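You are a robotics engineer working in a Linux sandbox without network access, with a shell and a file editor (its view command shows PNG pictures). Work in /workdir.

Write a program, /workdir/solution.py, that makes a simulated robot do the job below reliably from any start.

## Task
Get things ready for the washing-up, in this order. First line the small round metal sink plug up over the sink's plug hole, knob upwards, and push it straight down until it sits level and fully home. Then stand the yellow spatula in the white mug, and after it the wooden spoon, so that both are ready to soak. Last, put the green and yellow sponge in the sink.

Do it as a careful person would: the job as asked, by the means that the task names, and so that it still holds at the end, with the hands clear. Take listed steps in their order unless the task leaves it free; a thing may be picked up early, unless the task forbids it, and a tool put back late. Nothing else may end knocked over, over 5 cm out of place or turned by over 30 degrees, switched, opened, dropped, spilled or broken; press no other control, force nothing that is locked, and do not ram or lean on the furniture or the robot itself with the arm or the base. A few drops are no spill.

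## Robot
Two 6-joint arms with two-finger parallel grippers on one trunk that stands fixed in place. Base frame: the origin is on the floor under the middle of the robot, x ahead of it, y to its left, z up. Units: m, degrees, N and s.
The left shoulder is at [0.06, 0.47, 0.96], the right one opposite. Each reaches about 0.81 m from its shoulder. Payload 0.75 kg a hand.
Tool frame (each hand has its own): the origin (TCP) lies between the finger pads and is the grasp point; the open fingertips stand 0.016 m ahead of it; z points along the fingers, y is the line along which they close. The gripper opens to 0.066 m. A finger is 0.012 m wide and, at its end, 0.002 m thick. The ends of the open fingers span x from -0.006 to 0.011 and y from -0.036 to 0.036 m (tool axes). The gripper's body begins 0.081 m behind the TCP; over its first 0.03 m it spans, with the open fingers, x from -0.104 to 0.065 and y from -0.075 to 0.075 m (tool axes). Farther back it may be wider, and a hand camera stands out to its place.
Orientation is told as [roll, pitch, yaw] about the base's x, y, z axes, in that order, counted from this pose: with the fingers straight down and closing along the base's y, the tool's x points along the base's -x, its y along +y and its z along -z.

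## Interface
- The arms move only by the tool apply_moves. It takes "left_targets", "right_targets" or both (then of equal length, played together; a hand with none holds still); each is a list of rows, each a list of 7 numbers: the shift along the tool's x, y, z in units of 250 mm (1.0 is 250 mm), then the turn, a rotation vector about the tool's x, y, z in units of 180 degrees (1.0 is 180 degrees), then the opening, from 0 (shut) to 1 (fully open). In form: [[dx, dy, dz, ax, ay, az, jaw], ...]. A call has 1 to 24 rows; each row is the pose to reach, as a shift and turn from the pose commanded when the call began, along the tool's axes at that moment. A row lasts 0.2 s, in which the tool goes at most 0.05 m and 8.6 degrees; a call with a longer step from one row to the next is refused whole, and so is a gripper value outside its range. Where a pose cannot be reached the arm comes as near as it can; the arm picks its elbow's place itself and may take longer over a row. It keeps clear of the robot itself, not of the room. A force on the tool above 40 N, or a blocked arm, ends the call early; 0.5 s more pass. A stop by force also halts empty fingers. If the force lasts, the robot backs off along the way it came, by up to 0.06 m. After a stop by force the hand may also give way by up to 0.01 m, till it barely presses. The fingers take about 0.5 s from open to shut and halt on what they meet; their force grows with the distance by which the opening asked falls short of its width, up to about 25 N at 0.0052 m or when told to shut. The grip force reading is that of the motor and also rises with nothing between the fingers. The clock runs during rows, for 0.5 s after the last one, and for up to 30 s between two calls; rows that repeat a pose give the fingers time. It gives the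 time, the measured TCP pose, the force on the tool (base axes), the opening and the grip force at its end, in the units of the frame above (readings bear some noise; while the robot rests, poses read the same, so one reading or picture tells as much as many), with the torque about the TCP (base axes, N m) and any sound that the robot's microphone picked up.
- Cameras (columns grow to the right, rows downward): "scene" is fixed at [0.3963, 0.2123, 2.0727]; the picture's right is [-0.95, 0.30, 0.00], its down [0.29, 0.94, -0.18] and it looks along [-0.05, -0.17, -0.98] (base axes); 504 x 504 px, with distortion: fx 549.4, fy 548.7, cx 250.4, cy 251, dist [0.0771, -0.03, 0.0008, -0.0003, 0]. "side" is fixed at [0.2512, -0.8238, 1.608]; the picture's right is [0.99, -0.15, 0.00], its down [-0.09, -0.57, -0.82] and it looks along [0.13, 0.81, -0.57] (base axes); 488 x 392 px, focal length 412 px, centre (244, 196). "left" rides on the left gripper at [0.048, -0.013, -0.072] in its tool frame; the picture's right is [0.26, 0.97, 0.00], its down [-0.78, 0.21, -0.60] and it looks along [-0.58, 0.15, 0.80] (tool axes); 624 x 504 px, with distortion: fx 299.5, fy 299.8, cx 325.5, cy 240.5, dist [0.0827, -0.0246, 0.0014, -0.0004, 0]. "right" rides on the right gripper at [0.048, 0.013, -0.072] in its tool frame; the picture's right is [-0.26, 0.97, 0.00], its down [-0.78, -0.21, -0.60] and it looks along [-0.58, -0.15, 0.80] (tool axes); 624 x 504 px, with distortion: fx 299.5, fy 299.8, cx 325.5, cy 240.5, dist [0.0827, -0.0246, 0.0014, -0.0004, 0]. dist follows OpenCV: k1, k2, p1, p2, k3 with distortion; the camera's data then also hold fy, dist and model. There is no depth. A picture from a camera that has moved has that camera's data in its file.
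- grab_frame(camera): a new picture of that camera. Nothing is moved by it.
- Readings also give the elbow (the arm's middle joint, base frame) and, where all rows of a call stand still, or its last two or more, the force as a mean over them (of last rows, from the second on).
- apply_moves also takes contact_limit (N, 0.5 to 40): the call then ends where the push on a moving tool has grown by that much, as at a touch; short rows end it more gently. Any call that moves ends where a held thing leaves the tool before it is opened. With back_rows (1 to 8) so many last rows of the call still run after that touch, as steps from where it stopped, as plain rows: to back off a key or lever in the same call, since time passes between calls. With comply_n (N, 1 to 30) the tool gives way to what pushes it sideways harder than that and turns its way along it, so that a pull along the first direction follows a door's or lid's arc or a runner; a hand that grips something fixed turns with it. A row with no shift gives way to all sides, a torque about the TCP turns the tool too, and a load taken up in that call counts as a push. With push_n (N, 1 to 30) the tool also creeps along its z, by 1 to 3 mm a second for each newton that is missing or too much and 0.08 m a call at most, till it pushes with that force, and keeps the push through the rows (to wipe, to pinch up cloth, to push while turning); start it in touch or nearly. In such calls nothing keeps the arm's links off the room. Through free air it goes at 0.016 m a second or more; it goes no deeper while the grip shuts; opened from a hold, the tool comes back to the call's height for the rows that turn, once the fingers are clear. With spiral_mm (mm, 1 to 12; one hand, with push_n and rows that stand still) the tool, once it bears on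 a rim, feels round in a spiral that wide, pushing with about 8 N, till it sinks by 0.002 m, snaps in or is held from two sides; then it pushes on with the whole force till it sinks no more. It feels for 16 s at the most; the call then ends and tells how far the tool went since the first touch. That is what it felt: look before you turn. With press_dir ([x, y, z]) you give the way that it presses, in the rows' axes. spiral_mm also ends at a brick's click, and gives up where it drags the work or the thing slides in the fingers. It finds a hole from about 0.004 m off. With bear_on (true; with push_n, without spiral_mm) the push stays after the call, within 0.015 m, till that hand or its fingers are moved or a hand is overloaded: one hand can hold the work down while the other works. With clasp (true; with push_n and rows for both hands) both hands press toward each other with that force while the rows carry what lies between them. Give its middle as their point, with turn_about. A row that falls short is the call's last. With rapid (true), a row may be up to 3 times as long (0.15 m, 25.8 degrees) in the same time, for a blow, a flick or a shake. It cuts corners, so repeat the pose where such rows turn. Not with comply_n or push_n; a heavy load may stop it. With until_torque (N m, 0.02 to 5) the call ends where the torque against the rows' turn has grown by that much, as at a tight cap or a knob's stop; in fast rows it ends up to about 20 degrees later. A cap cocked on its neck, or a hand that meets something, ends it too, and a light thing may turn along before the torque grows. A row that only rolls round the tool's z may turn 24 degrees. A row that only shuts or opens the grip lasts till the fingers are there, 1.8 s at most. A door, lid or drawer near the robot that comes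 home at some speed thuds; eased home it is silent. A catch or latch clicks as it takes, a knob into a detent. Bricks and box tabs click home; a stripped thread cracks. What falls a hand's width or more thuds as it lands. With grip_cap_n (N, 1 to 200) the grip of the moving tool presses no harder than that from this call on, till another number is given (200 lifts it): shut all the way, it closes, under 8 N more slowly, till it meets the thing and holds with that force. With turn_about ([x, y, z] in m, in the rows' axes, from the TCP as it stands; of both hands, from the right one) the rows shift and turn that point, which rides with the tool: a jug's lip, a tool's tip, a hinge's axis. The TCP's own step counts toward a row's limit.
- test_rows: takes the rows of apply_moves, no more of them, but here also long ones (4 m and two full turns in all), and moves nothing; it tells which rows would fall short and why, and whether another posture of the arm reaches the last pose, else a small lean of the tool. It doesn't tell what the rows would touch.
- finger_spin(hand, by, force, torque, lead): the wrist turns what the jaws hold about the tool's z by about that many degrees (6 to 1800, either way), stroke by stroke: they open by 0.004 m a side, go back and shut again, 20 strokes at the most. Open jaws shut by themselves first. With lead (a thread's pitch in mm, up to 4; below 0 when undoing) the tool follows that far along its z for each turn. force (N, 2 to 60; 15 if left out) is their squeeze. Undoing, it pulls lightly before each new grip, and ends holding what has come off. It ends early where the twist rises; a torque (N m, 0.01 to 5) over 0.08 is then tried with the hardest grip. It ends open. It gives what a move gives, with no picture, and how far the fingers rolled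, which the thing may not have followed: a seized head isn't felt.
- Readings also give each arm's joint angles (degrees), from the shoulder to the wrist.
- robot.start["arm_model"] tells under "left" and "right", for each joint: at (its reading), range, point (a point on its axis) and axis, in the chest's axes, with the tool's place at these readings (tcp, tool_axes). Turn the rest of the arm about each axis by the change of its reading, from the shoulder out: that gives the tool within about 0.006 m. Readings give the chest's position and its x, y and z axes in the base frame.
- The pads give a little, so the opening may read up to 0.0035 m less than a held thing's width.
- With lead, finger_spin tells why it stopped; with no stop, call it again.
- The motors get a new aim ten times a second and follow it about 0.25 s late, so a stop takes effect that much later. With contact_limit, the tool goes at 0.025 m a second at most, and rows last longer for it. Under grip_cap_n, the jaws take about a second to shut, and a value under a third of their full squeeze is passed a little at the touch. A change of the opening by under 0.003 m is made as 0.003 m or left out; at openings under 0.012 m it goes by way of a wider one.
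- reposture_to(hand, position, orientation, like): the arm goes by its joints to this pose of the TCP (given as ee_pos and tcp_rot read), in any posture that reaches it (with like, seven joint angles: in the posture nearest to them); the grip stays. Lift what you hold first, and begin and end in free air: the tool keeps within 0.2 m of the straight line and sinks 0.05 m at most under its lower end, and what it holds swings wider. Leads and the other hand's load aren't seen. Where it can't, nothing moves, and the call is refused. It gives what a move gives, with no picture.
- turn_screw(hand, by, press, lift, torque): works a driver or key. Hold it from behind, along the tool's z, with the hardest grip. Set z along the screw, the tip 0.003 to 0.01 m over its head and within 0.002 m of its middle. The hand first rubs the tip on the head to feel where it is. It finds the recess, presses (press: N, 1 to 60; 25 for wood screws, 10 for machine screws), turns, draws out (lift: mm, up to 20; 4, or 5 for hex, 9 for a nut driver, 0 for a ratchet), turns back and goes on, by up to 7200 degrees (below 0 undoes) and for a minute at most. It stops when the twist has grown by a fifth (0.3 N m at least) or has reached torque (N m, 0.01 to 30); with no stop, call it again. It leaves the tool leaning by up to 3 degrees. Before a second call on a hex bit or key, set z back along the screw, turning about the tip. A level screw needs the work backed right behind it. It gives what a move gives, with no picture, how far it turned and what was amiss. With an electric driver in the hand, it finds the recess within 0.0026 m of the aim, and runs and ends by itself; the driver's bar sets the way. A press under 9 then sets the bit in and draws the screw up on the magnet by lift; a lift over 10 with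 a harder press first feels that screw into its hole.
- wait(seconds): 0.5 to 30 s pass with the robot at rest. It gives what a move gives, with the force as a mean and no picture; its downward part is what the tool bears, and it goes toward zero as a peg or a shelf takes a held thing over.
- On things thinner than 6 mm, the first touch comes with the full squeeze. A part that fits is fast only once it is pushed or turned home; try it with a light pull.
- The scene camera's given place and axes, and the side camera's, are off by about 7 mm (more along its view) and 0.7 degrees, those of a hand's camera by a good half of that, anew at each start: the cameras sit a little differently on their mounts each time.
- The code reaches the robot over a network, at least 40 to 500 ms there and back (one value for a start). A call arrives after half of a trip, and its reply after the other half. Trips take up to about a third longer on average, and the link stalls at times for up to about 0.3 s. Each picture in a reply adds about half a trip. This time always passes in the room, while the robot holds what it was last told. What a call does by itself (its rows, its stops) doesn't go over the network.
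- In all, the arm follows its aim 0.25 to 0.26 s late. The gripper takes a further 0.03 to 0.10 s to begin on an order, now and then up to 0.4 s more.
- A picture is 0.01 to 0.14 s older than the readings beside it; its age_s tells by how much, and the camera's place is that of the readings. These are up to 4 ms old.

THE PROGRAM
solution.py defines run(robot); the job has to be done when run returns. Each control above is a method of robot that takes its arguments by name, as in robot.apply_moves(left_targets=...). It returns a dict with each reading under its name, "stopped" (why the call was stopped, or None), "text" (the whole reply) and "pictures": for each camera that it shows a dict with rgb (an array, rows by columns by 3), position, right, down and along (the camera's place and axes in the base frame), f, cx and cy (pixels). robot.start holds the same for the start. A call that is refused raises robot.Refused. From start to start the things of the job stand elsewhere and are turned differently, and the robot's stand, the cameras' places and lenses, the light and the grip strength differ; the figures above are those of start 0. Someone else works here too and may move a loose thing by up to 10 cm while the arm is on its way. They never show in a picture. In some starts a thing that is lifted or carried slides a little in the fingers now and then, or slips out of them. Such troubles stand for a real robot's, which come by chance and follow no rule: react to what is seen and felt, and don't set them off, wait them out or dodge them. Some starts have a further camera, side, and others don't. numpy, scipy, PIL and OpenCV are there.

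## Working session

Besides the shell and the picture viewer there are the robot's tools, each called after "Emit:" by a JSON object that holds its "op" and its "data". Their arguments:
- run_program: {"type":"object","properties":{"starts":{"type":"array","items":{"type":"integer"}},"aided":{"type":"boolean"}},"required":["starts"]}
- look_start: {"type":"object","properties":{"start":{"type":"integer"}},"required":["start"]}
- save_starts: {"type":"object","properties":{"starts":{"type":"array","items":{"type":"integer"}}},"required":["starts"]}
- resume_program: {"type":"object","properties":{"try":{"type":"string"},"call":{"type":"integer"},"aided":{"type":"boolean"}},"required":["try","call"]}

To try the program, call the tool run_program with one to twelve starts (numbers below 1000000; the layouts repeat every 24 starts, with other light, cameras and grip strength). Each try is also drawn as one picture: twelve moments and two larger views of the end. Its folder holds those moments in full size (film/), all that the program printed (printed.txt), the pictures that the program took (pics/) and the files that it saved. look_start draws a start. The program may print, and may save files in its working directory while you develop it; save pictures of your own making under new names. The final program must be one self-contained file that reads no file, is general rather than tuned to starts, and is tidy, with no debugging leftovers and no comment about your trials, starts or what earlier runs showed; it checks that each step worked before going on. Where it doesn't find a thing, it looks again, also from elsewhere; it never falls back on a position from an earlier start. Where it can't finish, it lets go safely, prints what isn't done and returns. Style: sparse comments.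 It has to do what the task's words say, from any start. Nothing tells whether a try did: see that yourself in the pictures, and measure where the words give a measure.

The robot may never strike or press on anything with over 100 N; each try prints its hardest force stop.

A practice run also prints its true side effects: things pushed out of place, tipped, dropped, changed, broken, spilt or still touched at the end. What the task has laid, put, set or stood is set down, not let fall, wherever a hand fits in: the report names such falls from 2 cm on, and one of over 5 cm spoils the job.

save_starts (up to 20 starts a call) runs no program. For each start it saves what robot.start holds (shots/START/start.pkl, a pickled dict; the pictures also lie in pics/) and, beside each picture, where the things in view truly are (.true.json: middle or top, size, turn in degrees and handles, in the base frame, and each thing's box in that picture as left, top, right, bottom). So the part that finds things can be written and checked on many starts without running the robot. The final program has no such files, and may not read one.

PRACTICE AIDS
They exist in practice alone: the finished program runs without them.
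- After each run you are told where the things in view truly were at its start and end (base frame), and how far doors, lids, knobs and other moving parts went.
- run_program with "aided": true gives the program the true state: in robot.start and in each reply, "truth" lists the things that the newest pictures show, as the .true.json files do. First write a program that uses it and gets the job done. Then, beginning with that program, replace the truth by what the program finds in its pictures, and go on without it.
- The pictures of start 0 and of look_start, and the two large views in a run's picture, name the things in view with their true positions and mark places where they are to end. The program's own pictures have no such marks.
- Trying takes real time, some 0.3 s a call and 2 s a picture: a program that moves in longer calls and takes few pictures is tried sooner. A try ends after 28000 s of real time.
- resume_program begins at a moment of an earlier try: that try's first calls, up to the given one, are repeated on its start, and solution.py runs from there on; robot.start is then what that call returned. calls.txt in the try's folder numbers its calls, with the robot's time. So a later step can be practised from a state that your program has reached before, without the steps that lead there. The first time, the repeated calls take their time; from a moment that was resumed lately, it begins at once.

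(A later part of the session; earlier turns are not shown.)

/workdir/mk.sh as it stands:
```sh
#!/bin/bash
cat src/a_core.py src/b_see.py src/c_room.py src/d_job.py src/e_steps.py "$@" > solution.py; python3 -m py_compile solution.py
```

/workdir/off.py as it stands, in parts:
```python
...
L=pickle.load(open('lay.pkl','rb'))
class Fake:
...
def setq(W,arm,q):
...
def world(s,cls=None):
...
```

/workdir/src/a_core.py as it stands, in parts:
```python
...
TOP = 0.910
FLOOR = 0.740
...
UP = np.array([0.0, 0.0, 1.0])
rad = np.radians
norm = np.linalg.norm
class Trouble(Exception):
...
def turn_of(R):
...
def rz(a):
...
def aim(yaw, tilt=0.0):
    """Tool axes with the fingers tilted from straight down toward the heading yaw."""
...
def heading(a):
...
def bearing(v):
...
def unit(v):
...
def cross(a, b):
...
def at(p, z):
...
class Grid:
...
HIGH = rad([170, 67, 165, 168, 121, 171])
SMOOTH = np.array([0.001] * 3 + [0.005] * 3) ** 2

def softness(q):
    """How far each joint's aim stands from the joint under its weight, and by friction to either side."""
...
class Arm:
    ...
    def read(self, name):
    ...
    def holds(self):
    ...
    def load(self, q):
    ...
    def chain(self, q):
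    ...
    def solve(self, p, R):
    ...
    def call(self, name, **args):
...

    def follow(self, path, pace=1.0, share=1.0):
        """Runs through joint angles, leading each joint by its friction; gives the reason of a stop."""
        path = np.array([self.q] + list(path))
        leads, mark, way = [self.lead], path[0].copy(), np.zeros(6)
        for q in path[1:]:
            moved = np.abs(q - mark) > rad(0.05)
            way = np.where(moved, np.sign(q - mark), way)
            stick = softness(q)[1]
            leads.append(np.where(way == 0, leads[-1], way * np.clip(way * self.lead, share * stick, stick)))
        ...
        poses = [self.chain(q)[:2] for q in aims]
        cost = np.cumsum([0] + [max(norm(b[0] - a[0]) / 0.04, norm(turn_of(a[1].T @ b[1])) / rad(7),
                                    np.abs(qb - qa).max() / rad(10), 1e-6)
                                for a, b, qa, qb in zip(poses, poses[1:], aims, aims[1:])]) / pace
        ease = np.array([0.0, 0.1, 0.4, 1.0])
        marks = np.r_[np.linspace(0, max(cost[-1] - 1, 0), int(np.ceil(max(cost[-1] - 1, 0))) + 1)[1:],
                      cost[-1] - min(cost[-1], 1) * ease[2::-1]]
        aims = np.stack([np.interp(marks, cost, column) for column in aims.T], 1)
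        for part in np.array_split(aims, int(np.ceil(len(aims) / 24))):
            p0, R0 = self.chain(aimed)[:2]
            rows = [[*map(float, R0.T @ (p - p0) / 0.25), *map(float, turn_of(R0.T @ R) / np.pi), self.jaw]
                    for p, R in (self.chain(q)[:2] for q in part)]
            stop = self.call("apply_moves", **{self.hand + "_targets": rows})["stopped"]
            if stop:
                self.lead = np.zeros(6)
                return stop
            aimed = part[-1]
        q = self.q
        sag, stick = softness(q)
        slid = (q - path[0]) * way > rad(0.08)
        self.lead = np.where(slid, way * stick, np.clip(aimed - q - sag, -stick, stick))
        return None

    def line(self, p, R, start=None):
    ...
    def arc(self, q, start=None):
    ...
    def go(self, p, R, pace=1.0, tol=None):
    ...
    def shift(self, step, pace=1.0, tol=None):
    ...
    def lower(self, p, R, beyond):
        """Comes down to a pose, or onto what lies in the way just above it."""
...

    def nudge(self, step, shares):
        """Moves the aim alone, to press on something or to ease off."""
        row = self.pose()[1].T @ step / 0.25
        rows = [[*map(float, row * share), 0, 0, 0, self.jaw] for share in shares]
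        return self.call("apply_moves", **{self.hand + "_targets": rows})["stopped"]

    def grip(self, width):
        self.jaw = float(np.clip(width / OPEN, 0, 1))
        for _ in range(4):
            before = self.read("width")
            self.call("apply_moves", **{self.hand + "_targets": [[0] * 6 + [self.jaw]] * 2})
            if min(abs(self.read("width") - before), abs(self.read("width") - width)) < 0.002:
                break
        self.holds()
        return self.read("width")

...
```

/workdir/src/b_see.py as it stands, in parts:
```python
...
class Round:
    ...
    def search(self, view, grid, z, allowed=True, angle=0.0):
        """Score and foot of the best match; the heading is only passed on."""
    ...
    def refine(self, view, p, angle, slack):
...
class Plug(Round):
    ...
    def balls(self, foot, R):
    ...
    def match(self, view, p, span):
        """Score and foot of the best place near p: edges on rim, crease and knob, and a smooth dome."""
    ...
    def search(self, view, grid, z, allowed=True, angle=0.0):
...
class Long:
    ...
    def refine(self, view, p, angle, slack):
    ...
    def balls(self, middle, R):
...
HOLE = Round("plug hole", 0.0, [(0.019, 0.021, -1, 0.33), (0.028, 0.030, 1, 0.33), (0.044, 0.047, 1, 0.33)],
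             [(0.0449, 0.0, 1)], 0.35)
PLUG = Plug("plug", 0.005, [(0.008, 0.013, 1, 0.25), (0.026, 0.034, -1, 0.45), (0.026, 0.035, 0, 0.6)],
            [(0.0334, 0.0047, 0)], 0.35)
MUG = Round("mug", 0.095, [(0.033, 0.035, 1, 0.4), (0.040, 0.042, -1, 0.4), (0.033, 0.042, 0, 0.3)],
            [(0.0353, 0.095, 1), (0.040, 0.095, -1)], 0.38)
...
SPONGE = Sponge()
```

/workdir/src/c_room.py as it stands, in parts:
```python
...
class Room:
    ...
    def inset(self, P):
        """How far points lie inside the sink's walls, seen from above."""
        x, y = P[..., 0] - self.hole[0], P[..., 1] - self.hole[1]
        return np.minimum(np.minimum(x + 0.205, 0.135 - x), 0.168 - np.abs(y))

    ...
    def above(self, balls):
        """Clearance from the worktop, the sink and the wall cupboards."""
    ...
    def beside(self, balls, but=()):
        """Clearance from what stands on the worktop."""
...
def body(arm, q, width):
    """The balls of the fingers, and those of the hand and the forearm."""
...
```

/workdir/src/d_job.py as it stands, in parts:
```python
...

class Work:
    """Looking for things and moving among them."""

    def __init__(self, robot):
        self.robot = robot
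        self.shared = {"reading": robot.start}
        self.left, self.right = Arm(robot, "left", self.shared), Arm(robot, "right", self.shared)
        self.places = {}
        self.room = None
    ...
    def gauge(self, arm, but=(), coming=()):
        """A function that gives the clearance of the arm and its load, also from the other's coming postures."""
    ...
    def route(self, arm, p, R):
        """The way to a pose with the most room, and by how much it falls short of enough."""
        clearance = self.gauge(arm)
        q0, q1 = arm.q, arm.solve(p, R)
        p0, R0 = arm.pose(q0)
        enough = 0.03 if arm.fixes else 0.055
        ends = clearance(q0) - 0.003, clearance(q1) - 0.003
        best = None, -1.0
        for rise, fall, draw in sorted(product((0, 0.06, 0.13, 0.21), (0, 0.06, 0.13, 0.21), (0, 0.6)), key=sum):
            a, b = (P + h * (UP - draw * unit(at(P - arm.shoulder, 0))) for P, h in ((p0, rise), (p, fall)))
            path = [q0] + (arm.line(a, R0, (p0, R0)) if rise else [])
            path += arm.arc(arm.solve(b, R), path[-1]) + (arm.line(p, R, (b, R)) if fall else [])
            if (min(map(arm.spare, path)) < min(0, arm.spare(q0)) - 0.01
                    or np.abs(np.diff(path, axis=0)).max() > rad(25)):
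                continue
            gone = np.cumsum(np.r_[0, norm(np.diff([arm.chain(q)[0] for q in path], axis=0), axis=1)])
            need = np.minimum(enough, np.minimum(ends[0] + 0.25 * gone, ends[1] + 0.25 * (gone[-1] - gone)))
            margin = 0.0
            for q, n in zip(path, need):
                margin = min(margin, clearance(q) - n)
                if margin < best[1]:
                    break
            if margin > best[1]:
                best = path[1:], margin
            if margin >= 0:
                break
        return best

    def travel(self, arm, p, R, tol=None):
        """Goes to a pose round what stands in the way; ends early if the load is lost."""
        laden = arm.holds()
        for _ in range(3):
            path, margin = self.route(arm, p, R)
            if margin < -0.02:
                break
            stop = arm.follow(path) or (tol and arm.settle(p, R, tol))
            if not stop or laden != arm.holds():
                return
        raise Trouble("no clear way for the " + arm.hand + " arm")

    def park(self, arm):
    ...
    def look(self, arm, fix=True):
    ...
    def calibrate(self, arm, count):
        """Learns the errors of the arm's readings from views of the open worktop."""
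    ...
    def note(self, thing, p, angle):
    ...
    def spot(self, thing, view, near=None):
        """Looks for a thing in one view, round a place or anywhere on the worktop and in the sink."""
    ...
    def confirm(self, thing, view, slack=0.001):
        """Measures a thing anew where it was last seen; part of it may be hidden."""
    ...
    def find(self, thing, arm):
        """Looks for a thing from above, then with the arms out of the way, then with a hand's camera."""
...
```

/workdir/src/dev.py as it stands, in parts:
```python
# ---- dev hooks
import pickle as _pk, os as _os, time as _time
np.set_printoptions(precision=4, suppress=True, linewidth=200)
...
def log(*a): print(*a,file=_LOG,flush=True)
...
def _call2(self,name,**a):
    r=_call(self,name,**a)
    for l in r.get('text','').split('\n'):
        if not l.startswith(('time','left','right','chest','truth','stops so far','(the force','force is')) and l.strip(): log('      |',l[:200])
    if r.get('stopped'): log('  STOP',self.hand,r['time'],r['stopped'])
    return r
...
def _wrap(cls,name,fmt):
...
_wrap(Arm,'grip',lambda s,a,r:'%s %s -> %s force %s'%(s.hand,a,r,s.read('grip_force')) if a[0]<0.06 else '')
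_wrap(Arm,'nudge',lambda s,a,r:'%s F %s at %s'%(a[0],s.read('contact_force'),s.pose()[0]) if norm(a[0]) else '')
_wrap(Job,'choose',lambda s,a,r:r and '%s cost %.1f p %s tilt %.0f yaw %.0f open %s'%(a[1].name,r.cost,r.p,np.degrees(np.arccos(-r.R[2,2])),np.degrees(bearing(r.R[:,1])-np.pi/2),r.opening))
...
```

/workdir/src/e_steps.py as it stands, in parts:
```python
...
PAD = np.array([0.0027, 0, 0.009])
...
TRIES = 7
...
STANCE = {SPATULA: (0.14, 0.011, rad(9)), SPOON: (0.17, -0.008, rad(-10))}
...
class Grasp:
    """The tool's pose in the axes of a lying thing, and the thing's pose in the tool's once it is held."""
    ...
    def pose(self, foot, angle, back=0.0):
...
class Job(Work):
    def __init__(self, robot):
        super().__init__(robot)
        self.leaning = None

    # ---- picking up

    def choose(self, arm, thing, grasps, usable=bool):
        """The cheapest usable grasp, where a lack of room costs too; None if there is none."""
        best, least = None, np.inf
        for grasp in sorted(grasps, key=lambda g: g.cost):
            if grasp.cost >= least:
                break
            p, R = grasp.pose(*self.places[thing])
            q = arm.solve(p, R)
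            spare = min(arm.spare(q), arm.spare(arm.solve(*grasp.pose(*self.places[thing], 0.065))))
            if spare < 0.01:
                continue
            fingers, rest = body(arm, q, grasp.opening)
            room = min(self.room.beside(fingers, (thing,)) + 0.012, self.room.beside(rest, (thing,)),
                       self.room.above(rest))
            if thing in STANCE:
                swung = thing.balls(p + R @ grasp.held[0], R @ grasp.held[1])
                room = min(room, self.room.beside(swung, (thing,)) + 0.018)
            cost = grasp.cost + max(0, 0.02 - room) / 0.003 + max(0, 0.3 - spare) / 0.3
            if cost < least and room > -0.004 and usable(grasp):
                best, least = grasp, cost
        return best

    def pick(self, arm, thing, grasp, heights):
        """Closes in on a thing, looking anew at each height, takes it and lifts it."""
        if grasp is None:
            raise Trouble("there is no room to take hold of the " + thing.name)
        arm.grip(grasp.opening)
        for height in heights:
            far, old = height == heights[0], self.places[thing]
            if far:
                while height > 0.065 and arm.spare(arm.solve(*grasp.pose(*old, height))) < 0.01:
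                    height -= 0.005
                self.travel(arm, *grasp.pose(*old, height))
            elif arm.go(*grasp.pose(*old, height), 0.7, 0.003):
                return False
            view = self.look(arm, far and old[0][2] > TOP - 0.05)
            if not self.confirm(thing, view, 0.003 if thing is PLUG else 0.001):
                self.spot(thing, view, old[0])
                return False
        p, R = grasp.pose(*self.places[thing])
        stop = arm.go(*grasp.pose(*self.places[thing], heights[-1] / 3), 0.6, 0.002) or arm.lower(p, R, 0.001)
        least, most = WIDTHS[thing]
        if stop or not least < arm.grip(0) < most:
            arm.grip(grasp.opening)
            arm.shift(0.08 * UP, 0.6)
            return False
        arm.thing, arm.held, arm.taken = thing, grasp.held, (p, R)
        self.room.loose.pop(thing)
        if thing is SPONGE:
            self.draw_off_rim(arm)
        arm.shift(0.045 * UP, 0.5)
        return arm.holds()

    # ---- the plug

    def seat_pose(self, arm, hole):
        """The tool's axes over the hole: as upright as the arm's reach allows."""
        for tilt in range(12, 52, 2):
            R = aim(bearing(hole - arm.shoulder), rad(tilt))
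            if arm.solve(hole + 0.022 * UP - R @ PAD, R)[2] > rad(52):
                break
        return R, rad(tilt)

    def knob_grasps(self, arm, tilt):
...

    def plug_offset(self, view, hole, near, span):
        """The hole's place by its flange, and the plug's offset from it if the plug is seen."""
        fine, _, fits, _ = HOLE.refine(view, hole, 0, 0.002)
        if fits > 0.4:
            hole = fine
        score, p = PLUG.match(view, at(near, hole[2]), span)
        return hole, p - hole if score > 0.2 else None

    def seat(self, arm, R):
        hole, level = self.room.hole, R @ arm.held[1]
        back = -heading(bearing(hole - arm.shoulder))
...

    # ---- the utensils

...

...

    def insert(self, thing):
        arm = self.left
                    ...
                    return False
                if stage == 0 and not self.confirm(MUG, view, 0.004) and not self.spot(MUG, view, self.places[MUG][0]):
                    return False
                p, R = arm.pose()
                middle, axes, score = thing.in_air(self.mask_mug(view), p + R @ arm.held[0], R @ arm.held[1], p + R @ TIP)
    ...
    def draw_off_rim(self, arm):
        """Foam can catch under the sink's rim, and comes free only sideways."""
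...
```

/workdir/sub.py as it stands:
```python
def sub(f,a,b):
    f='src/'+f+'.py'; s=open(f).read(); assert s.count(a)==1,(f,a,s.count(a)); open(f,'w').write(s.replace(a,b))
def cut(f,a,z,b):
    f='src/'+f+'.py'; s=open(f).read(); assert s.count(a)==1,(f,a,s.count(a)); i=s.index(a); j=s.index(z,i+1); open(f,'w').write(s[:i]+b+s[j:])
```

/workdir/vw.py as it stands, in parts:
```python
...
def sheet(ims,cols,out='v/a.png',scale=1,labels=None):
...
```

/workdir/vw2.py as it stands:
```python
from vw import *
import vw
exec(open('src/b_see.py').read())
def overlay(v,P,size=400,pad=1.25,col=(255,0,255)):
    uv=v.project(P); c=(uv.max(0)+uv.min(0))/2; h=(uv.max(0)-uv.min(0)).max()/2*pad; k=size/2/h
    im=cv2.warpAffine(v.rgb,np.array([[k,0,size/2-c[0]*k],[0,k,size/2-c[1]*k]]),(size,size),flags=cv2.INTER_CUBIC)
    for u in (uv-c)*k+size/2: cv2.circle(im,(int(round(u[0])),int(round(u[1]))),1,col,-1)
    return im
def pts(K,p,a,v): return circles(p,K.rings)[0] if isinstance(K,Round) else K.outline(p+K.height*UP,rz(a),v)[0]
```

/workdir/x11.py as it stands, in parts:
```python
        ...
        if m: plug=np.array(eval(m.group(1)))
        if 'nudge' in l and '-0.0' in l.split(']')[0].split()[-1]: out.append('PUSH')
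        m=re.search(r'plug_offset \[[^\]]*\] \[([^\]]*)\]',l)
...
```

View /workdir/v/a.png

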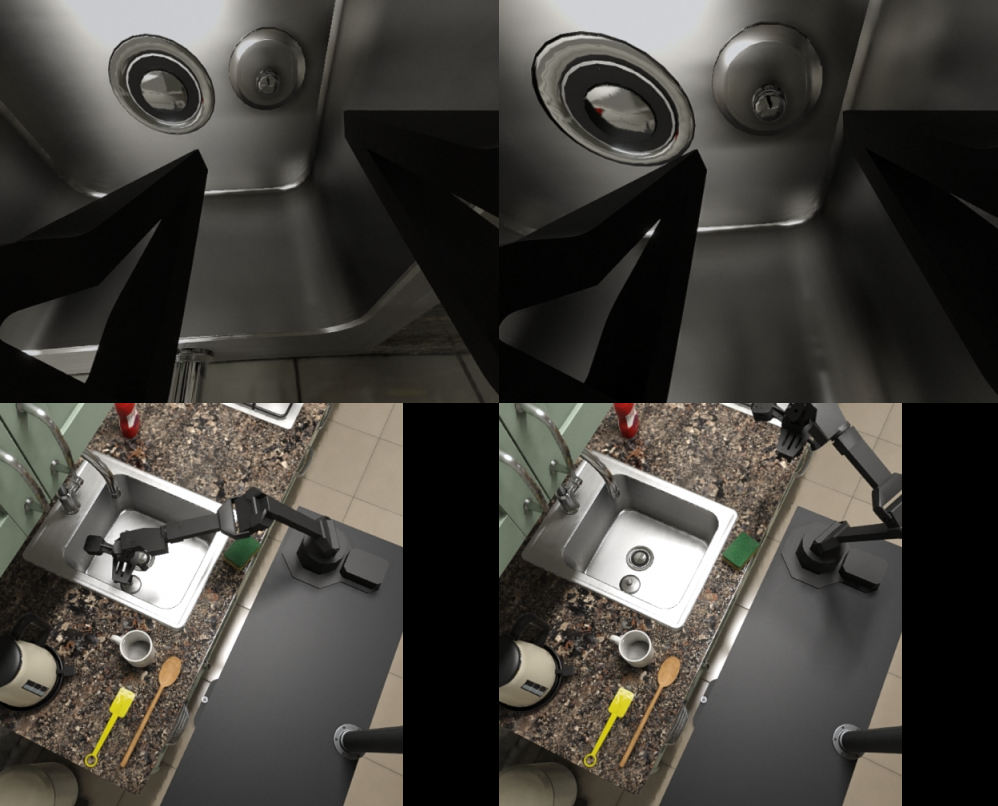

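```bash
cd /workdir && python3 - <<'E'
from sub import *
sub('c_room','0.168 - np.abs(y)','0.154 - np.abs(y)')
sub('a_core','''        for part in np.array_split(aims, int(np.ceil(len(aims) / 24))):
            p0, R0 = self.chain(aimed)[:2]
            rows = [[*map(float, R0.T @ (p - p0) / 0.25), *map(float, turn_of(R0.T @ R) / np.pi), self.jaw]
                    for p, R in (self.chain(q)[:2] for q in part)]
            stop = self.call("apply_moves", **{self.hand + "_targets": rows})["stopped"]
            if stop:
''','''        for part in np.array_split(aims, int(np.ceil(len(aims) / 24))):
            stop = self.send(aimed, part)
            if stop:
''')
sub('a_core','''    def follow(self, path''','''    def send(self, aimed, aims):
        p0, R0 = self.chain(aimed)[:2]
        rows = [[*map(float, R0.T @ (p - p0) / 0.25), *map(float, turn_of(R0.T @ R) / np.pi), self.jaw]
                for p, R in (self.chain(q)[:2] for q in aims)]
        return self.call("apply_moves", **{self.hand + "_targets": rows})["stopped"]

    def follow(self, path''')
cut('a_core','    def nudge(self','    def grip(self','''    def press(self):
        """Pushes straight down with some 20 N, each joint by its lever, and eases off; true if it bore that."""
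        q = self.q
        p, _, axes, points = self.chain(q)
        sag, stick = softness(q)
        aimed = q + sag + self.lead
        firm = q + sag + stick * [0, 1, 0, 0, 0, 0] - GIVE * cross(axes, p - points)[:, 2]
        self.lead = np.zeros(6)
        if not self.send(aimed, [aimed + (firm - aimed) * min(1, t) for t in np.linspace(0.1, 1.5, 11)]):
            easy = self.q + sag
            self.send(firm, [firm + (easy - firm) * t for t in (0.15, 0.4, 0.65, 0.85, 1)])

''')
sub('a_core','; true if it bore that."""','."""')
sub('a_core','SMOOTH =','GIVE = np.array([0, 0.083, 0.038, 0.05, 0.074, 0])\nSMOOTH =')
sub('d_job','''        for rise, fall, draw in sorted(product((0, 0.06, 0.13, 0.21), (0, 0.06, 0.13, 0.21), (0, 0.6)), key=sum):
            a, b = (P + h * (UP - draw * unit(at(P - arm.shoulder, 0))) for P, h in ((p0, rise), (p, fall)))
            path = [q0] + (arm.line(a, R0, (p0, R0)) if rise else [])
            path += arm.arc(arm.solve(b, R), path[-1]) + (arm.line(p, R, (b, R)) if fall else [])
''','''        for first, last in sorted(product(RETREATS, RETREATS), key=np.sum):
            a, b = (P + up * UP - back * unit(at(P - arm.shoulder, 0)) for P, (up, back) in ((p0, first), (p, last)))
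            path = [q0] + (arm.line(a, R0, (p0, R0)) if any(first) else [])
            path += arm.arc(arm.solve(b, R), path[-1]) + (arm.line(p, R, (b, R)) if any(last) else [])
''')
sub('d_job','''class Work:''','''# Ways to leave a pose or to come to it: so far up, and so far back toward the shoulder.
RETREATS = [(0, 0), (0.06, 0), (0.06, 0.036), (0.01, 0.07), (0.13, 0), (0.07, 0.1), (0.13, 0.08), (0.21, 0),
            (0.13, 0.16), (0.21, 0.125)]


class Work:''')
cut('e_steps','    def seat_pose(self','    def plug_offset(self','''    def knob_grasps(self, arm):
        """Grasps of the knob that lean as little as the arm's reach over the hole allows."""
        over = self.room.hole + 0.022 * UP
        for least in range(12, 44, 2):
            R = aim(bearing(over - arm.shoulder), rad(least))
            if arm.solve(over - R @ PAD, R)[2] > rad(52):
                break
        for tilt, yaw in product(range(least, 47, 8), range(-100, 101, 20)):
            R = aim(bearing(self.places[PLUG][0] - arm.shoulder) + rad(yaw), rad(tilt))
            yield Grasp(abs(yaw) / 20 + (tilt - least) / 5, 0.022 * UP - R @ PAD, R, 0.056, -R[:, 2],
                        np.zeros(3), np.eye(3))

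''')
cut('e_steps','    def seat(self, arm, R):','    # ---- the utensils','''    def seat(self, arm):
        hole, level = self.room.hole, arm.held[1]
        ahead = heading(bearing(hole - arm.shoulder))
        R = rz(bearing(ahead) - bearing(level[2])) @ level.T
        self.travel(arm, hole - R @ arm.held[0] + 0.05 * UP + 0.085 * R[:, 1] - 0.03 * ahead, R, 0.005)
        if not arm.holds():
            return False
        view = self.look(arm, False)
        score, p, _ = HOLE.search(view, Grid(hole - 0.08, hole + 0.08, 0.0015), FLOOR)
        if score > HOLE.least and norm(p - hole) < 0.02:
            hole = HOLE.refine(view, p, 0, 0.004)[0]
        p = PLUG.match(view, view.tool_p + view.tool_R @ arm.held[0], 0.008)[1]
        arm.held = view.tool_R.T @ (PLUG.refine(view, p, 0, 0.003)[0] - view.tool_p), level
        goal = hole - R @ arm.held[0] + 0.001 * ahead
        arm.go(goal + 0.035 * UP, R, 0.7)
        for count in range(4):
            if count:
                arm.go(goal + 0.009 * UP, R, 0.4, 0.005)
            arm.lower(goal, R, 0.002)
            if not arm.holds():
                return False
            view = self.look(arm, False)
            hole, off = self.plug_offset(view, hole, view.tool_p + view.tool_R @ arm.held[0], 0.007)
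            if off is None or norm(off) < 0.0026:
                break
            goal = at(view.tool_p - 0.7 * off, goal[2])
        arm.press()
        arm.grip(0.056)
        self.note(PLUG, hole, 0.0)
        arm.shift(-0.07 * R[:, 2], 0.6)
        return True

    def plug(self):
        arm, near = self.right, False
        self.calibrate(arm, 4)
        for count in range(TRIES):
            if not near:
                self.find(PLUG, arm)
            heights = (0.06,) if near else (0.14, 0.06)
            near = False
            if self.pick(arm, PLUG, self.choose(arm, PLUG, self.knob_grasps(arm)), heights) and self.seat(arm):
                hole = self.places[PLUG][0]
                hole, off = self.plug_offset(self.look(arm, False), hole, hole, 0.05)
                if off is not None:
                    self.note(PLUG, hole + off, 0.0)
                    if norm(off) < 0.004 + 0.0003 * count:
                        return
                    near = True
        raise Trouble("the plug is not home")

''')
s=open('src/dev.py').read()
s=s.replace("""_wrap(Arm,'nudge',lambda s,a,r:'%s F %s at %s'%(a[0],s.read('contact_force'),s.pose()[0]) if norm(a[0]) else '')""","""_wrap(Arm,'press',lambda s,a,r:'PUSH at %s'%s.pose()[0])""")
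s=s.replace("    if r.get('stopped'): log(","    if sys._getframe(2).f_code.co_name=='press': log('      pressF',self.read('contact_force'))\n    if r.get('stopped'): log(").replace("import pickle as _pk,","import sys, pickle as _pk,")
open('src/dev.py','w').write(s)
E
sed -i "s/if 'nudge' in l and '-0.0' in l.split(']')\[0\].split()\[-1\]/if 'PUSH' in l/" x11.py; grep PUSH x11.py
```

```text
        if 'PUSH' in l: out.append('PUSH')
```

```bash
cd /workdir && python3 - <<'E'
from sub import *
cut('e_steps','    def choose(self','        p, R = grasp.pose(*self.places[thing])\n        stop =','''    def choose(self, arm, thing, grasps, usable=bool):
        """The cheapest usable grasp, where a lack of room and a like one's failure cost too; or None."""
        best, least = None, np.inf
        for grasp in sorted(grasps, key=lambda g: g.cost):
            if grasp.cost >= least:
                break
            p, R = grasp.pose(*self.places[thing])
            q, over = arm.solve(p, R), arm.solve(*grasp.pose(*self.places[thing], 0.065))
            spare = min(arm.spare(q), arm.spare(over))
            if spare < 0.01:
                continue
            fingers, rest = body(arm, q, grasp.opening)
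            rest = np.vstack([rest, body(arm, over, grasp.opening)[1]])
            room = min(self.room.beside(fingers, (thing,)) + 0.012, self.room.beside(rest, (thing,)),
                       self.room.above(rest) - 0.008)
            if thing in STANCE:
                swung = thing.balls(p + R @ grasp.held[0], R @ grasp.held[1])
                room = min(room, self.room.beside(swung, (thing,)) + 0.018)
            failures = sum(t is thing and norm(turn_of(E.T @ grasp.R)) < rad(10) for t, E in self.failed)
            cost = grasp.cost + max(0, 0.02 - room) / 0.003 + max(0, 0.3 - spare) / 0.3 + 1.5 * failures
            if cost < least and room > -0.004 and usable(grasp):
                best, least = grasp, cost
        return best

    def approach(self, arm, thing, grasp, height):
        """Goes to a pose over a grasp, at this height if there is room for that, else lower."""
        clearance = self.gauge(arm)

        def merit(height):
            q = arm.solve(*grasp.pose(*self.places[thing], height))
            return min(clearance(q), 0.03) + 0.1 * height - (arm.spare(q) < 0.01)

        height = max(np.linspace(min(height, 0.065), height, 9), key=merit)
        self.travel(arm, *grasp.pose(*self.places[thing], height))

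    def take(self, arm, thing, grasp, heights):
        """Closes in on a thing, looking anew at each height, and shuts the fingers on it."""
        arm.grip(grasp.opening)
        for height in heights:
            far, old = height == heights[0], self.places[thing]
            if far:
                self.approach(arm, thing, grasp, height)
            elif arm.go(*grasp.pose(*old, height), 0.7, 0.003):
                return False
            view = self.look(arm, far and old[0][2] > TOP - 0.05)
            if not self.confirm(thing, view, 0.003 if thing is PLUG else 0.001):
                self.spot(thing, view, old[0])
                return False
''')
cut('e_steps','''            arm.shift(0.08 * UP, 0.6)
            return False
''','    # ---- the plug','''            arm.shift(0.07 * rz(self.places[thing][1]) @ grasp.way, 0.6)
            return False
        arm.thing, arm.held, arm.taken = thing, grasp.held, (p, R)
        return True

    def pick(self, arm, thing, grasp, heights):
        if grasp is None:
            raise Trouble("there is no room to take hold of the " + thing.name)
        if not self.take(arm, thing, grasp, heights):
            self.failed.append((thing, grasp.R))
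            return False
        self.room.loose.pop(thing)
        if thing is SPONGE:
            self.draw_off_rim(arm)
        arm.shift(0.045 * UP, 0.5)
        return arm.holds()

''')
sub('e_steps','        self.leaning = None\n','        self.leaning = None\n        self.failed = []\n')
E
cat > x15.py <<'E'
from off import *
import time,sys
def setp(W,arm,p,R): setq(W,arm,arm.solve(p,R))
seen=set()
for s in range(24):
    key=tuple(np.round(L[s]['hole'][:2],2))
    if key in seen: continue
    seen.add(key); rows=[]; t=time.time()
    for x in (-0.16,-0.12,-0.06,0,0.06,0.1):
        row=''
        for y in (0.115,0.08,0.03,-0.03,-0.08,-0.115):
            W=world(s,Job); arm=W.right; arm.fixes=[1]; arm.error=lambda q:np.zeros(6); W.shared['reading']['right_width']=0.056
            W.note(PLUG,W.room.hole+[x,y,0],0)
            g=W.choose(arm,PLUG,W.knob_grasps(arm))
            if g is None: row+='     none      '; continue
            m=[]
            def travel(arm,p,R,tol=None):
                m.append(W.route(arm,p,R)[1]); setp(W,arm,p,R)
            W.travel=travel
            W.approach(arm,PLUG,g,0.14); q1=arm.q; W.park(arm)
            p,R=g.pose(*W.places[PLUG]); setp(W,arm,p+0.045*UP,R); W.room.loose.pop(PLUG); arm.thing,arm.held,arm.jaw=PLUG,g.held,0; W.shared['reading']['right_width']=0.02
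            hole,level=W.room.hole,g.held[1]; ahead=heading(bearing(hole-arm.shoulder)); R=rz(bearing(ahead)-bearing(level[2]))@level.T
            travel(arm,hole-R@arm.held[0]+0.05*UP+0.085*R[:,1]-0.03*ahead,R); c=W.gauge(arm)(arm.q)
            row+=' %2.0f/%4.0f %3.0f %2.0f|'%(np.degrees(np.arccos(-g.R[2,2])),np.degrees(bearing(g.R[:,2])),min(m)*1000,c*1000)
        rows.append('%5.2f'%x+row)
    print(s,key,'%.0fs'%(time.time()-t)); print('\n'.join(rows),flush=True)
    if len(seen)>=4: break
E
timeout 550 python3 x15.py
```

```text
0 (np.float64(0.62), np.float64(-0.21)) 9s
-0.16     none       40/ 140  -3 24| 40/ 136  -3 24|     none           none           none      
-0.12 40/ 100  -3 24| 40/ 117  -3 24| 32/ 113  -0 31| 16/ 107   0 20|     none           none      
-0.06 40/  77   0 24| 40/  74   0 24| 16/  30   0 20| 16/  25   0 20| 32/ -40  -6 31| 40/ -64  -3 24|
 0.00     none       40/  31   0 24| 16/  27  -4 20| 16/  22  -4 20| 40/ -42   0 24| 40/ -66  -0 24|
 0.06     none       40/  29   0 24| 40/  25   0 24| 32/   0  -6 31| 40/ -24   0 24|     none      
 0.10     none           none           none       40/  -1   0 24|     none           none      
1 (np.float64(0.67), np.float64(-0.16)) 5s
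-0.16     none           none           none           none           none           none      
-0.12     none       36/  98  -0 30| 36/  95  -1 30|     none           none           none      
-0.06 44/  57  -0 12| 36/  55   0 30| 36/  72   0 30| 36/ -33  -9 30| 36/ -37  -9 30|     none      
 0.00     none           none       36/  29   0 30| 36/   4   0 30| 36/ -20   0 30|     none      
 0.06     none           none           none           none           none           none      
 0.10     none           none           none           none           none           none      
3 (np.float64(0.57), np.float64(-0.21)) 11s
-0.16 44/ 127 -1000 12| 44/ 144 -1000 12| 44/ 139 -1000 12|     none           none           none      
-0.12 44/ 104 -1000 12| 36/ 121  -1 29| 28/ 116  -0 33| 12/ 110   0 20|     none           none      
-0.06 44/  80 -1000 12| 36/  77   0 29| 12/  33   0 20| 12/  27   0 20| 36/ -78   0 29| 44/ -82 -1000 12|
 0.00 44/  76 -1000 12| 36/  34   0 29| 12/  29  -5 20| 12/  24  -6 20| 36/ -41   0 29| 44/ -64 -1000 12|
 0.06 44/  53 -1000 12| 36/  31   0 29| 36/  27   0 29| 36/   2   0 29| 36/ -43  -2 29| 44/ -46 -1000 12|
 0.10     none       44/  29 -1000 12| 44/   5 -1000 12| 44/   1 -1000 12| 44/ -24 -1000 12| 44/ -47 -1000 12|
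5 (np.float64(0.67), np.float64(-0.26)) 5s
-0.16     none           none       40/ 128  -1 24|     none           none           none      
-0.12 40/  93  -1 24| 40/ 110  -1 24| 32/ 126   0 20|     none           none       40/ -89  -1 24|
-0.06 40/  70   0 24| 40/  68   0 24| 24/  43   0 15| 24/ -42   0 15| 32/ -47  -1 20| 40/ -70  -1 24|
 0.00     none       40/  45   0 24| 24/  21   0 15| 24/  16   0 15| 40/ -28   0 24|     none      
 0.06     none           none           none       40/  -5   0 24| 40/  -9   0 24|     none      
 0.10     none           none           none           none           none           none      
```

```bash
cd /workdir && python3 - <<'E'
from sub import *
cut('e_steps','    def knob_grasps(self','    def plug_offset(self','''    def seat_axes(self, arm, level):
        """The tool's axes that have the plug level over the hole."""
        return rz(bearing(self.room.hole - arm.shoulder) - bearing(level[2])) @ level.T

    def knob_grasps(self, arm):
        """Grasps of the knob, rather upright ones, with which the arm reaches over the hole."""
        cost = 0
        for tilt in range(12, 48, 3):
            R = self.seat_axes(arm, aim(0, rad(tilt)).T)
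            q = arm.solve(self.room.hole + 0.022 * UP - R @ PAD, R)
            if q[2] > rad(52) and q[4] > rad(21):
                for yaw in range(-105, 121, 15):
                    R = aim(bearing(self.places[PLUG][0] - arm.shoulder) + rad(yaw), rad(tilt))
                    yield Grasp(cost + abs(yaw) / 20, 0.022 * UP - R @ PAD, R, 0.056, -R[:, 2], np.zeros(3), np.eye(3))
                cost += 0.6

''')
sub('e_steps','''        ahead = heading(bearing(hole - arm.shoulder))
        R = rz(bearing(ahead) - bearing(level[2])) @ level.T
''','''        ahead, R = heading(bearing(hole - arm.shoulder)), self.seat_axes(arm, level)
''')
E
timeout 550 python3 x15.py
```

```text
0 (np.float64(0.62), np.float64(-0.21)) 5s
-0.16     none           none           none           none           none           none      
-0.12     none       33/ 112   0 32| 30/ 123   0 30| 18/ 117   0 21|     none           none      
-0.06     none       33/  49   0 32| 18/  30   0 21| 18/  25   0 21| 33/ -55   0 32|     none      
 0.00     none       33/  31   0 32| 18/  27   0 21| 18/  22  -7 21| 33/ -27   0 32|     none      
 0.06     none           none       33/  25   0 32| 33/   5  -0 32| 33/ -29  -0 32|     none      
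 0.10     none           none           none           none           none           none      
1 (np.float64(0.67), np.float64(-0.16)) 6s
-0.16     none           none           none           none           none           none      
-0.12     none       36/  98  -0 30| 36/ 110  -0 30|     none           none           none      
-0.06     none       36/  65   0 30| 36/  62  -1 30| 36/ -33  -9 30| 36/ -52  -3 30|     none      
 0.00     none           none       36/  29   0 30| 36/   9  -1 30| 36/ -25   0 30|     none      
 0.06     none           none           none           none           none           none      
 0.10     none           none           none           none           none           none      
3 (np.float64(0.57), np.float64(-0.21)) 7s
-0.16     none           none           none           none           none           none      
-0.12     none       27/ 101   0 32| 27/ 111   0 32| 12/ 105   0 20|     none           none      
-0.06     none       27/  37   0 32| 12/  33   0 20| 12/  27   0 20| 27/ -23   0 32|     none      
 0.00     none       27/  34   0 32| 12/  29  -5 20| 12/  24  -6 20| 27/ -26   0 32|     none      
 0.06     none       27/  31 -25 32| 27/  57  -7 32| 27/  22  -9 32| 27/ -28  -1 32|     none      
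 0.10     none           none           none           none           none           none      
5 (np.float64(0.67), np.float64(-0.26)) 4s
-0.16     none           none           none           none           none           none      
-0.12     none       33/ 105   0 20| 30/ 116  -0 19| 24/ 140  -2 15| 27/ -90   0 17|     none      
-0.06     none       36/  73   0 22| 24/  38   0 15| 24/ -42   0 15| 36/ -62   0 22|     none      
 0.00     none       36/  40   0 22| 24/  21   0 15| 24/  16   0 15| 36/ -33   0 22|     none      
 0.06     none           none           none       33/  15   0 20| 36/ -19   0 22|     none      
 0.10     none           none           none           none           none           none      
```

```bash
cd /workdir && python3 - <<'E'
from sub import *
sub('e_steps','''        self.travel(arm, hole - R @ arm.held[0] + 0.05 * UP + 0.085 * R[:, 1] - 0.03 * ahead, R, 0.005)
        if not arm.holds():
            return False
''','''        way = [hole + 0.05 * UP + 0.085 * R[:, 1] - 0.03 * ahead]
        if arm.pose()[0][2] > TOP:
            way.insert(0, at(hole + [-0.14, 0.03, 0], TOP + 0.03))
        for foot in way:
            self.travel(arm, foot - R @ arm.held[0], R, 0.005)
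            if not arm.holds():
                return False
''')
sub('d_job','if margin < -0.02:','if margin < -0.026:')
sub('e_steps','    def insert(self, thing):','    def insert(self, thing, again=True):')
sub('e_steps','''                if stage == 0 and not self.confirm(MUG, view, 0.004) and not self.spot(MUG, view, self.places[MUG][0]):
                    return False
''','''                if stage == 0 and not self.confirm(MUG, view, 0.004):
                    old = self.places[MUG][0]
                    if not self.spot(MUG, view, old) or norm(self.places[MUG][0] - old) > 0.02:
                        self.park(self.right)
                        return again and self.insert(thing, False)
''')
E
./mk.sh src/dev.py; cat > x16.py <<'E'
from off import *
for s in range(24):
    W=world(s,Job); arm=W.right; arm.fixes=[1]; arm.error=lambda q:np.zeros(6); W.shared['reading']['right_width']=0.056
    g=W.choose(arm,PLUG,W.knob_grasps(arm)); m=[]
    def travel(arm,p,R,tol=None):
        path,margin=W.route(arm,p,R); m.append('%.0f(%d,%.2f)'%(margin*1000,len(path),max(arm.pose(q)[0][2] for q in path))); setq(W,arm,arm.solve(p,R))
    W.travel=travel; W.approach(arm,PLUG,g,0.14)
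    p,R=g.pose(*W.places[PLUG]); setq(W,arm,arm.solve(p+0.045*UP,R)); W.room.loose.pop(PLUG); arm.thing,arm.held,arm.jaw=PLUG,g.held,0; W.shared['reading']['right_width']=0.02
    hole=W.room.hole; ahead=heading(bearing(hole-arm.shoulder)); R=W.seat_axes(arm,g.held[1])
    for foot in (at(hole+[-0.14,0.03,0],TOP+0.03),hole+0.05*UP+0.085*R[:,1]-0.03*ahead): travel(arm,foot-R@arm.held[0],R)
    print(s,'tilt %.0f'%np.degrees(np.arccos(-g.R[2,2])),'cost %.1f'%g.cost,*m,'clear %.0f'%(1000*W.gauge(arm)(arm.q)))
E
python3 x16.py
```

```text
0 tilt 18 cost 0.0 0(17,1.12) 0(5,0.98) 0(6,0.95) clear 21
1 tilt 36 cost 0.0 0(17,1.12) 0(4,0.98) -0(14,0.97) clear 30
2 tilt 18 cost 0.0 0(17,1.12) 0(4,0.98) 0(6,0.95) clear 21
3 tilt 12 cost 0.0 0(19,1.12) 0(6,0.98) 0(6,0.95) clear 20
4 tilt 18 cost 0.0 0(18,1.12) 0(5,0.98) 0(6,0.95) clear 21
5 tilt 24 cost 0.0 0(15,1.12) 0(4,0.98) 0(7,0.95) clear 15
6 tilt 12 cost 0.0 0(16,1.12) 0(5,0.98) 0(6,0.95) clear 11
7 tilt 12 cost 0.0 0(19,1.12) 0(5,0.98) 0(6,0.95) clear 20
8 tilt 12 cost 0.0 0(15,1.12) 0(5,0.99) 0(6,0.95) clear 11
9 tilt 30 cost 0.0 0(16,1.12) 0(4,0.98) 0(9,0.96) clear 26
10 tilt 30 cost 0.0 0(15,1.12) 0(5,0.99) 0(9,0.96) clear 26
11 tilt 12 cost 0.0 0(17,1.12) 0(5,0.98) 0(6,0.95) clear 11
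12 tilt 18 cost 0.0 0(16,1.12) 0(5,0.99) 0(6,0.95) clear 21
13 tilt 30 cost 0.0 0(16,1.12) 0(4,0.98) 0(9,0.96) clear 26
14 tilt 12 cost 0.0 0(16,1.12) 0(4,0.98) 0(6,0.95) clear 11
15 tilt 12 cost 0.0 0(19,1.12) 0(5,0.98) 0(6,0.95) clear 20
16 tilt 30 cost 0.0 0(18,1.12) 0(4,0.98) 0(8,0.95) clear 32
17 tilt 12 cost 0.0 0(17,1.12) 0(5,0.99) 0(6,0.95) clear 13
18 tilt 18 cost 0.0 0(16,1.12) 0(5,0.99) 0(6,0.95) clear 21
19 tilt 36 cost 0.0 0(15,1.11) 0(6,0.99) -1(14,0.97) clear 29
20 tilt 12 cost 0.0 0(19,1.12) 0(4,0.98) 0(5,0.94) clear 28
21 tilt 12 cost 0.0 0(17,1.12) 0(5,0.98) 0(6,0.95) clear 13
22 tilt 12 cost 0.0 0(19,1.12) 0(5,0.98) 0(6,0.95) clear 20
23 tilt 18 cost 0.0 0(14,1.12) 0(8,0.99) 0(6,0.95) clear 21
```

```bash
cd /workdir && python3 - <<'E'
from vw2 import *
ims=[]
for r,k in (('030_start22',8),('030_start16',9),('030_start21',8),('029_start11',8)):
    v=load(f'runs/{r}/view_{k:03d}.pkl'); ims.append(v.rgb)
sheet(ims,2,scale=0.7)
E
```

```text
(no output)
```

View /workdir/v/a.png

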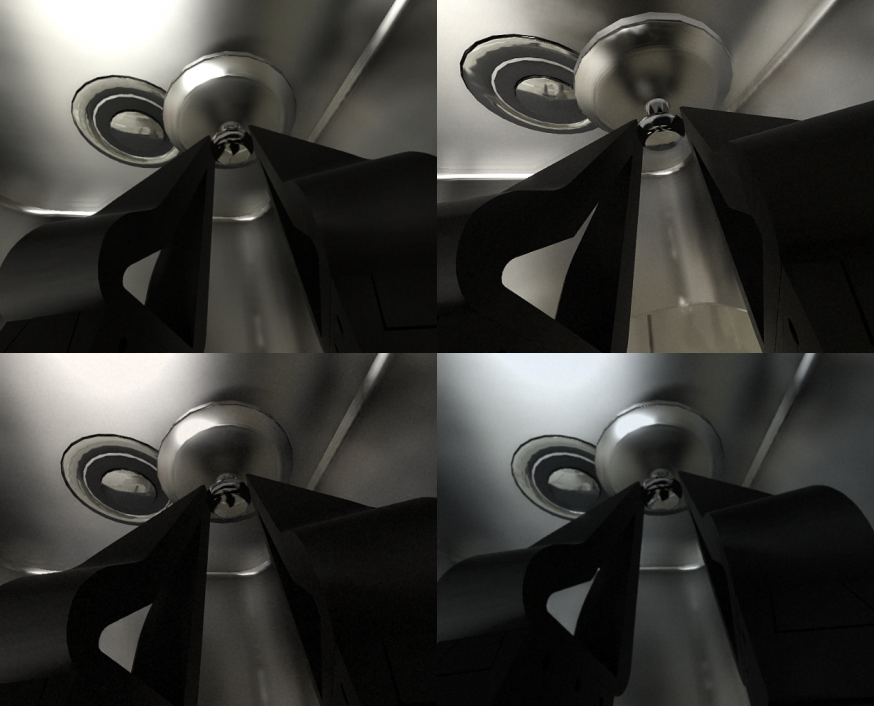

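```bash
cd /workdir && python3 - <<'E'
from sub import *
sub('e_steps','0.085 * R[:, 1]','0.08 * R[:, 1]')
E
./mk.sh src/dev.py
```

```text
(no output)
```

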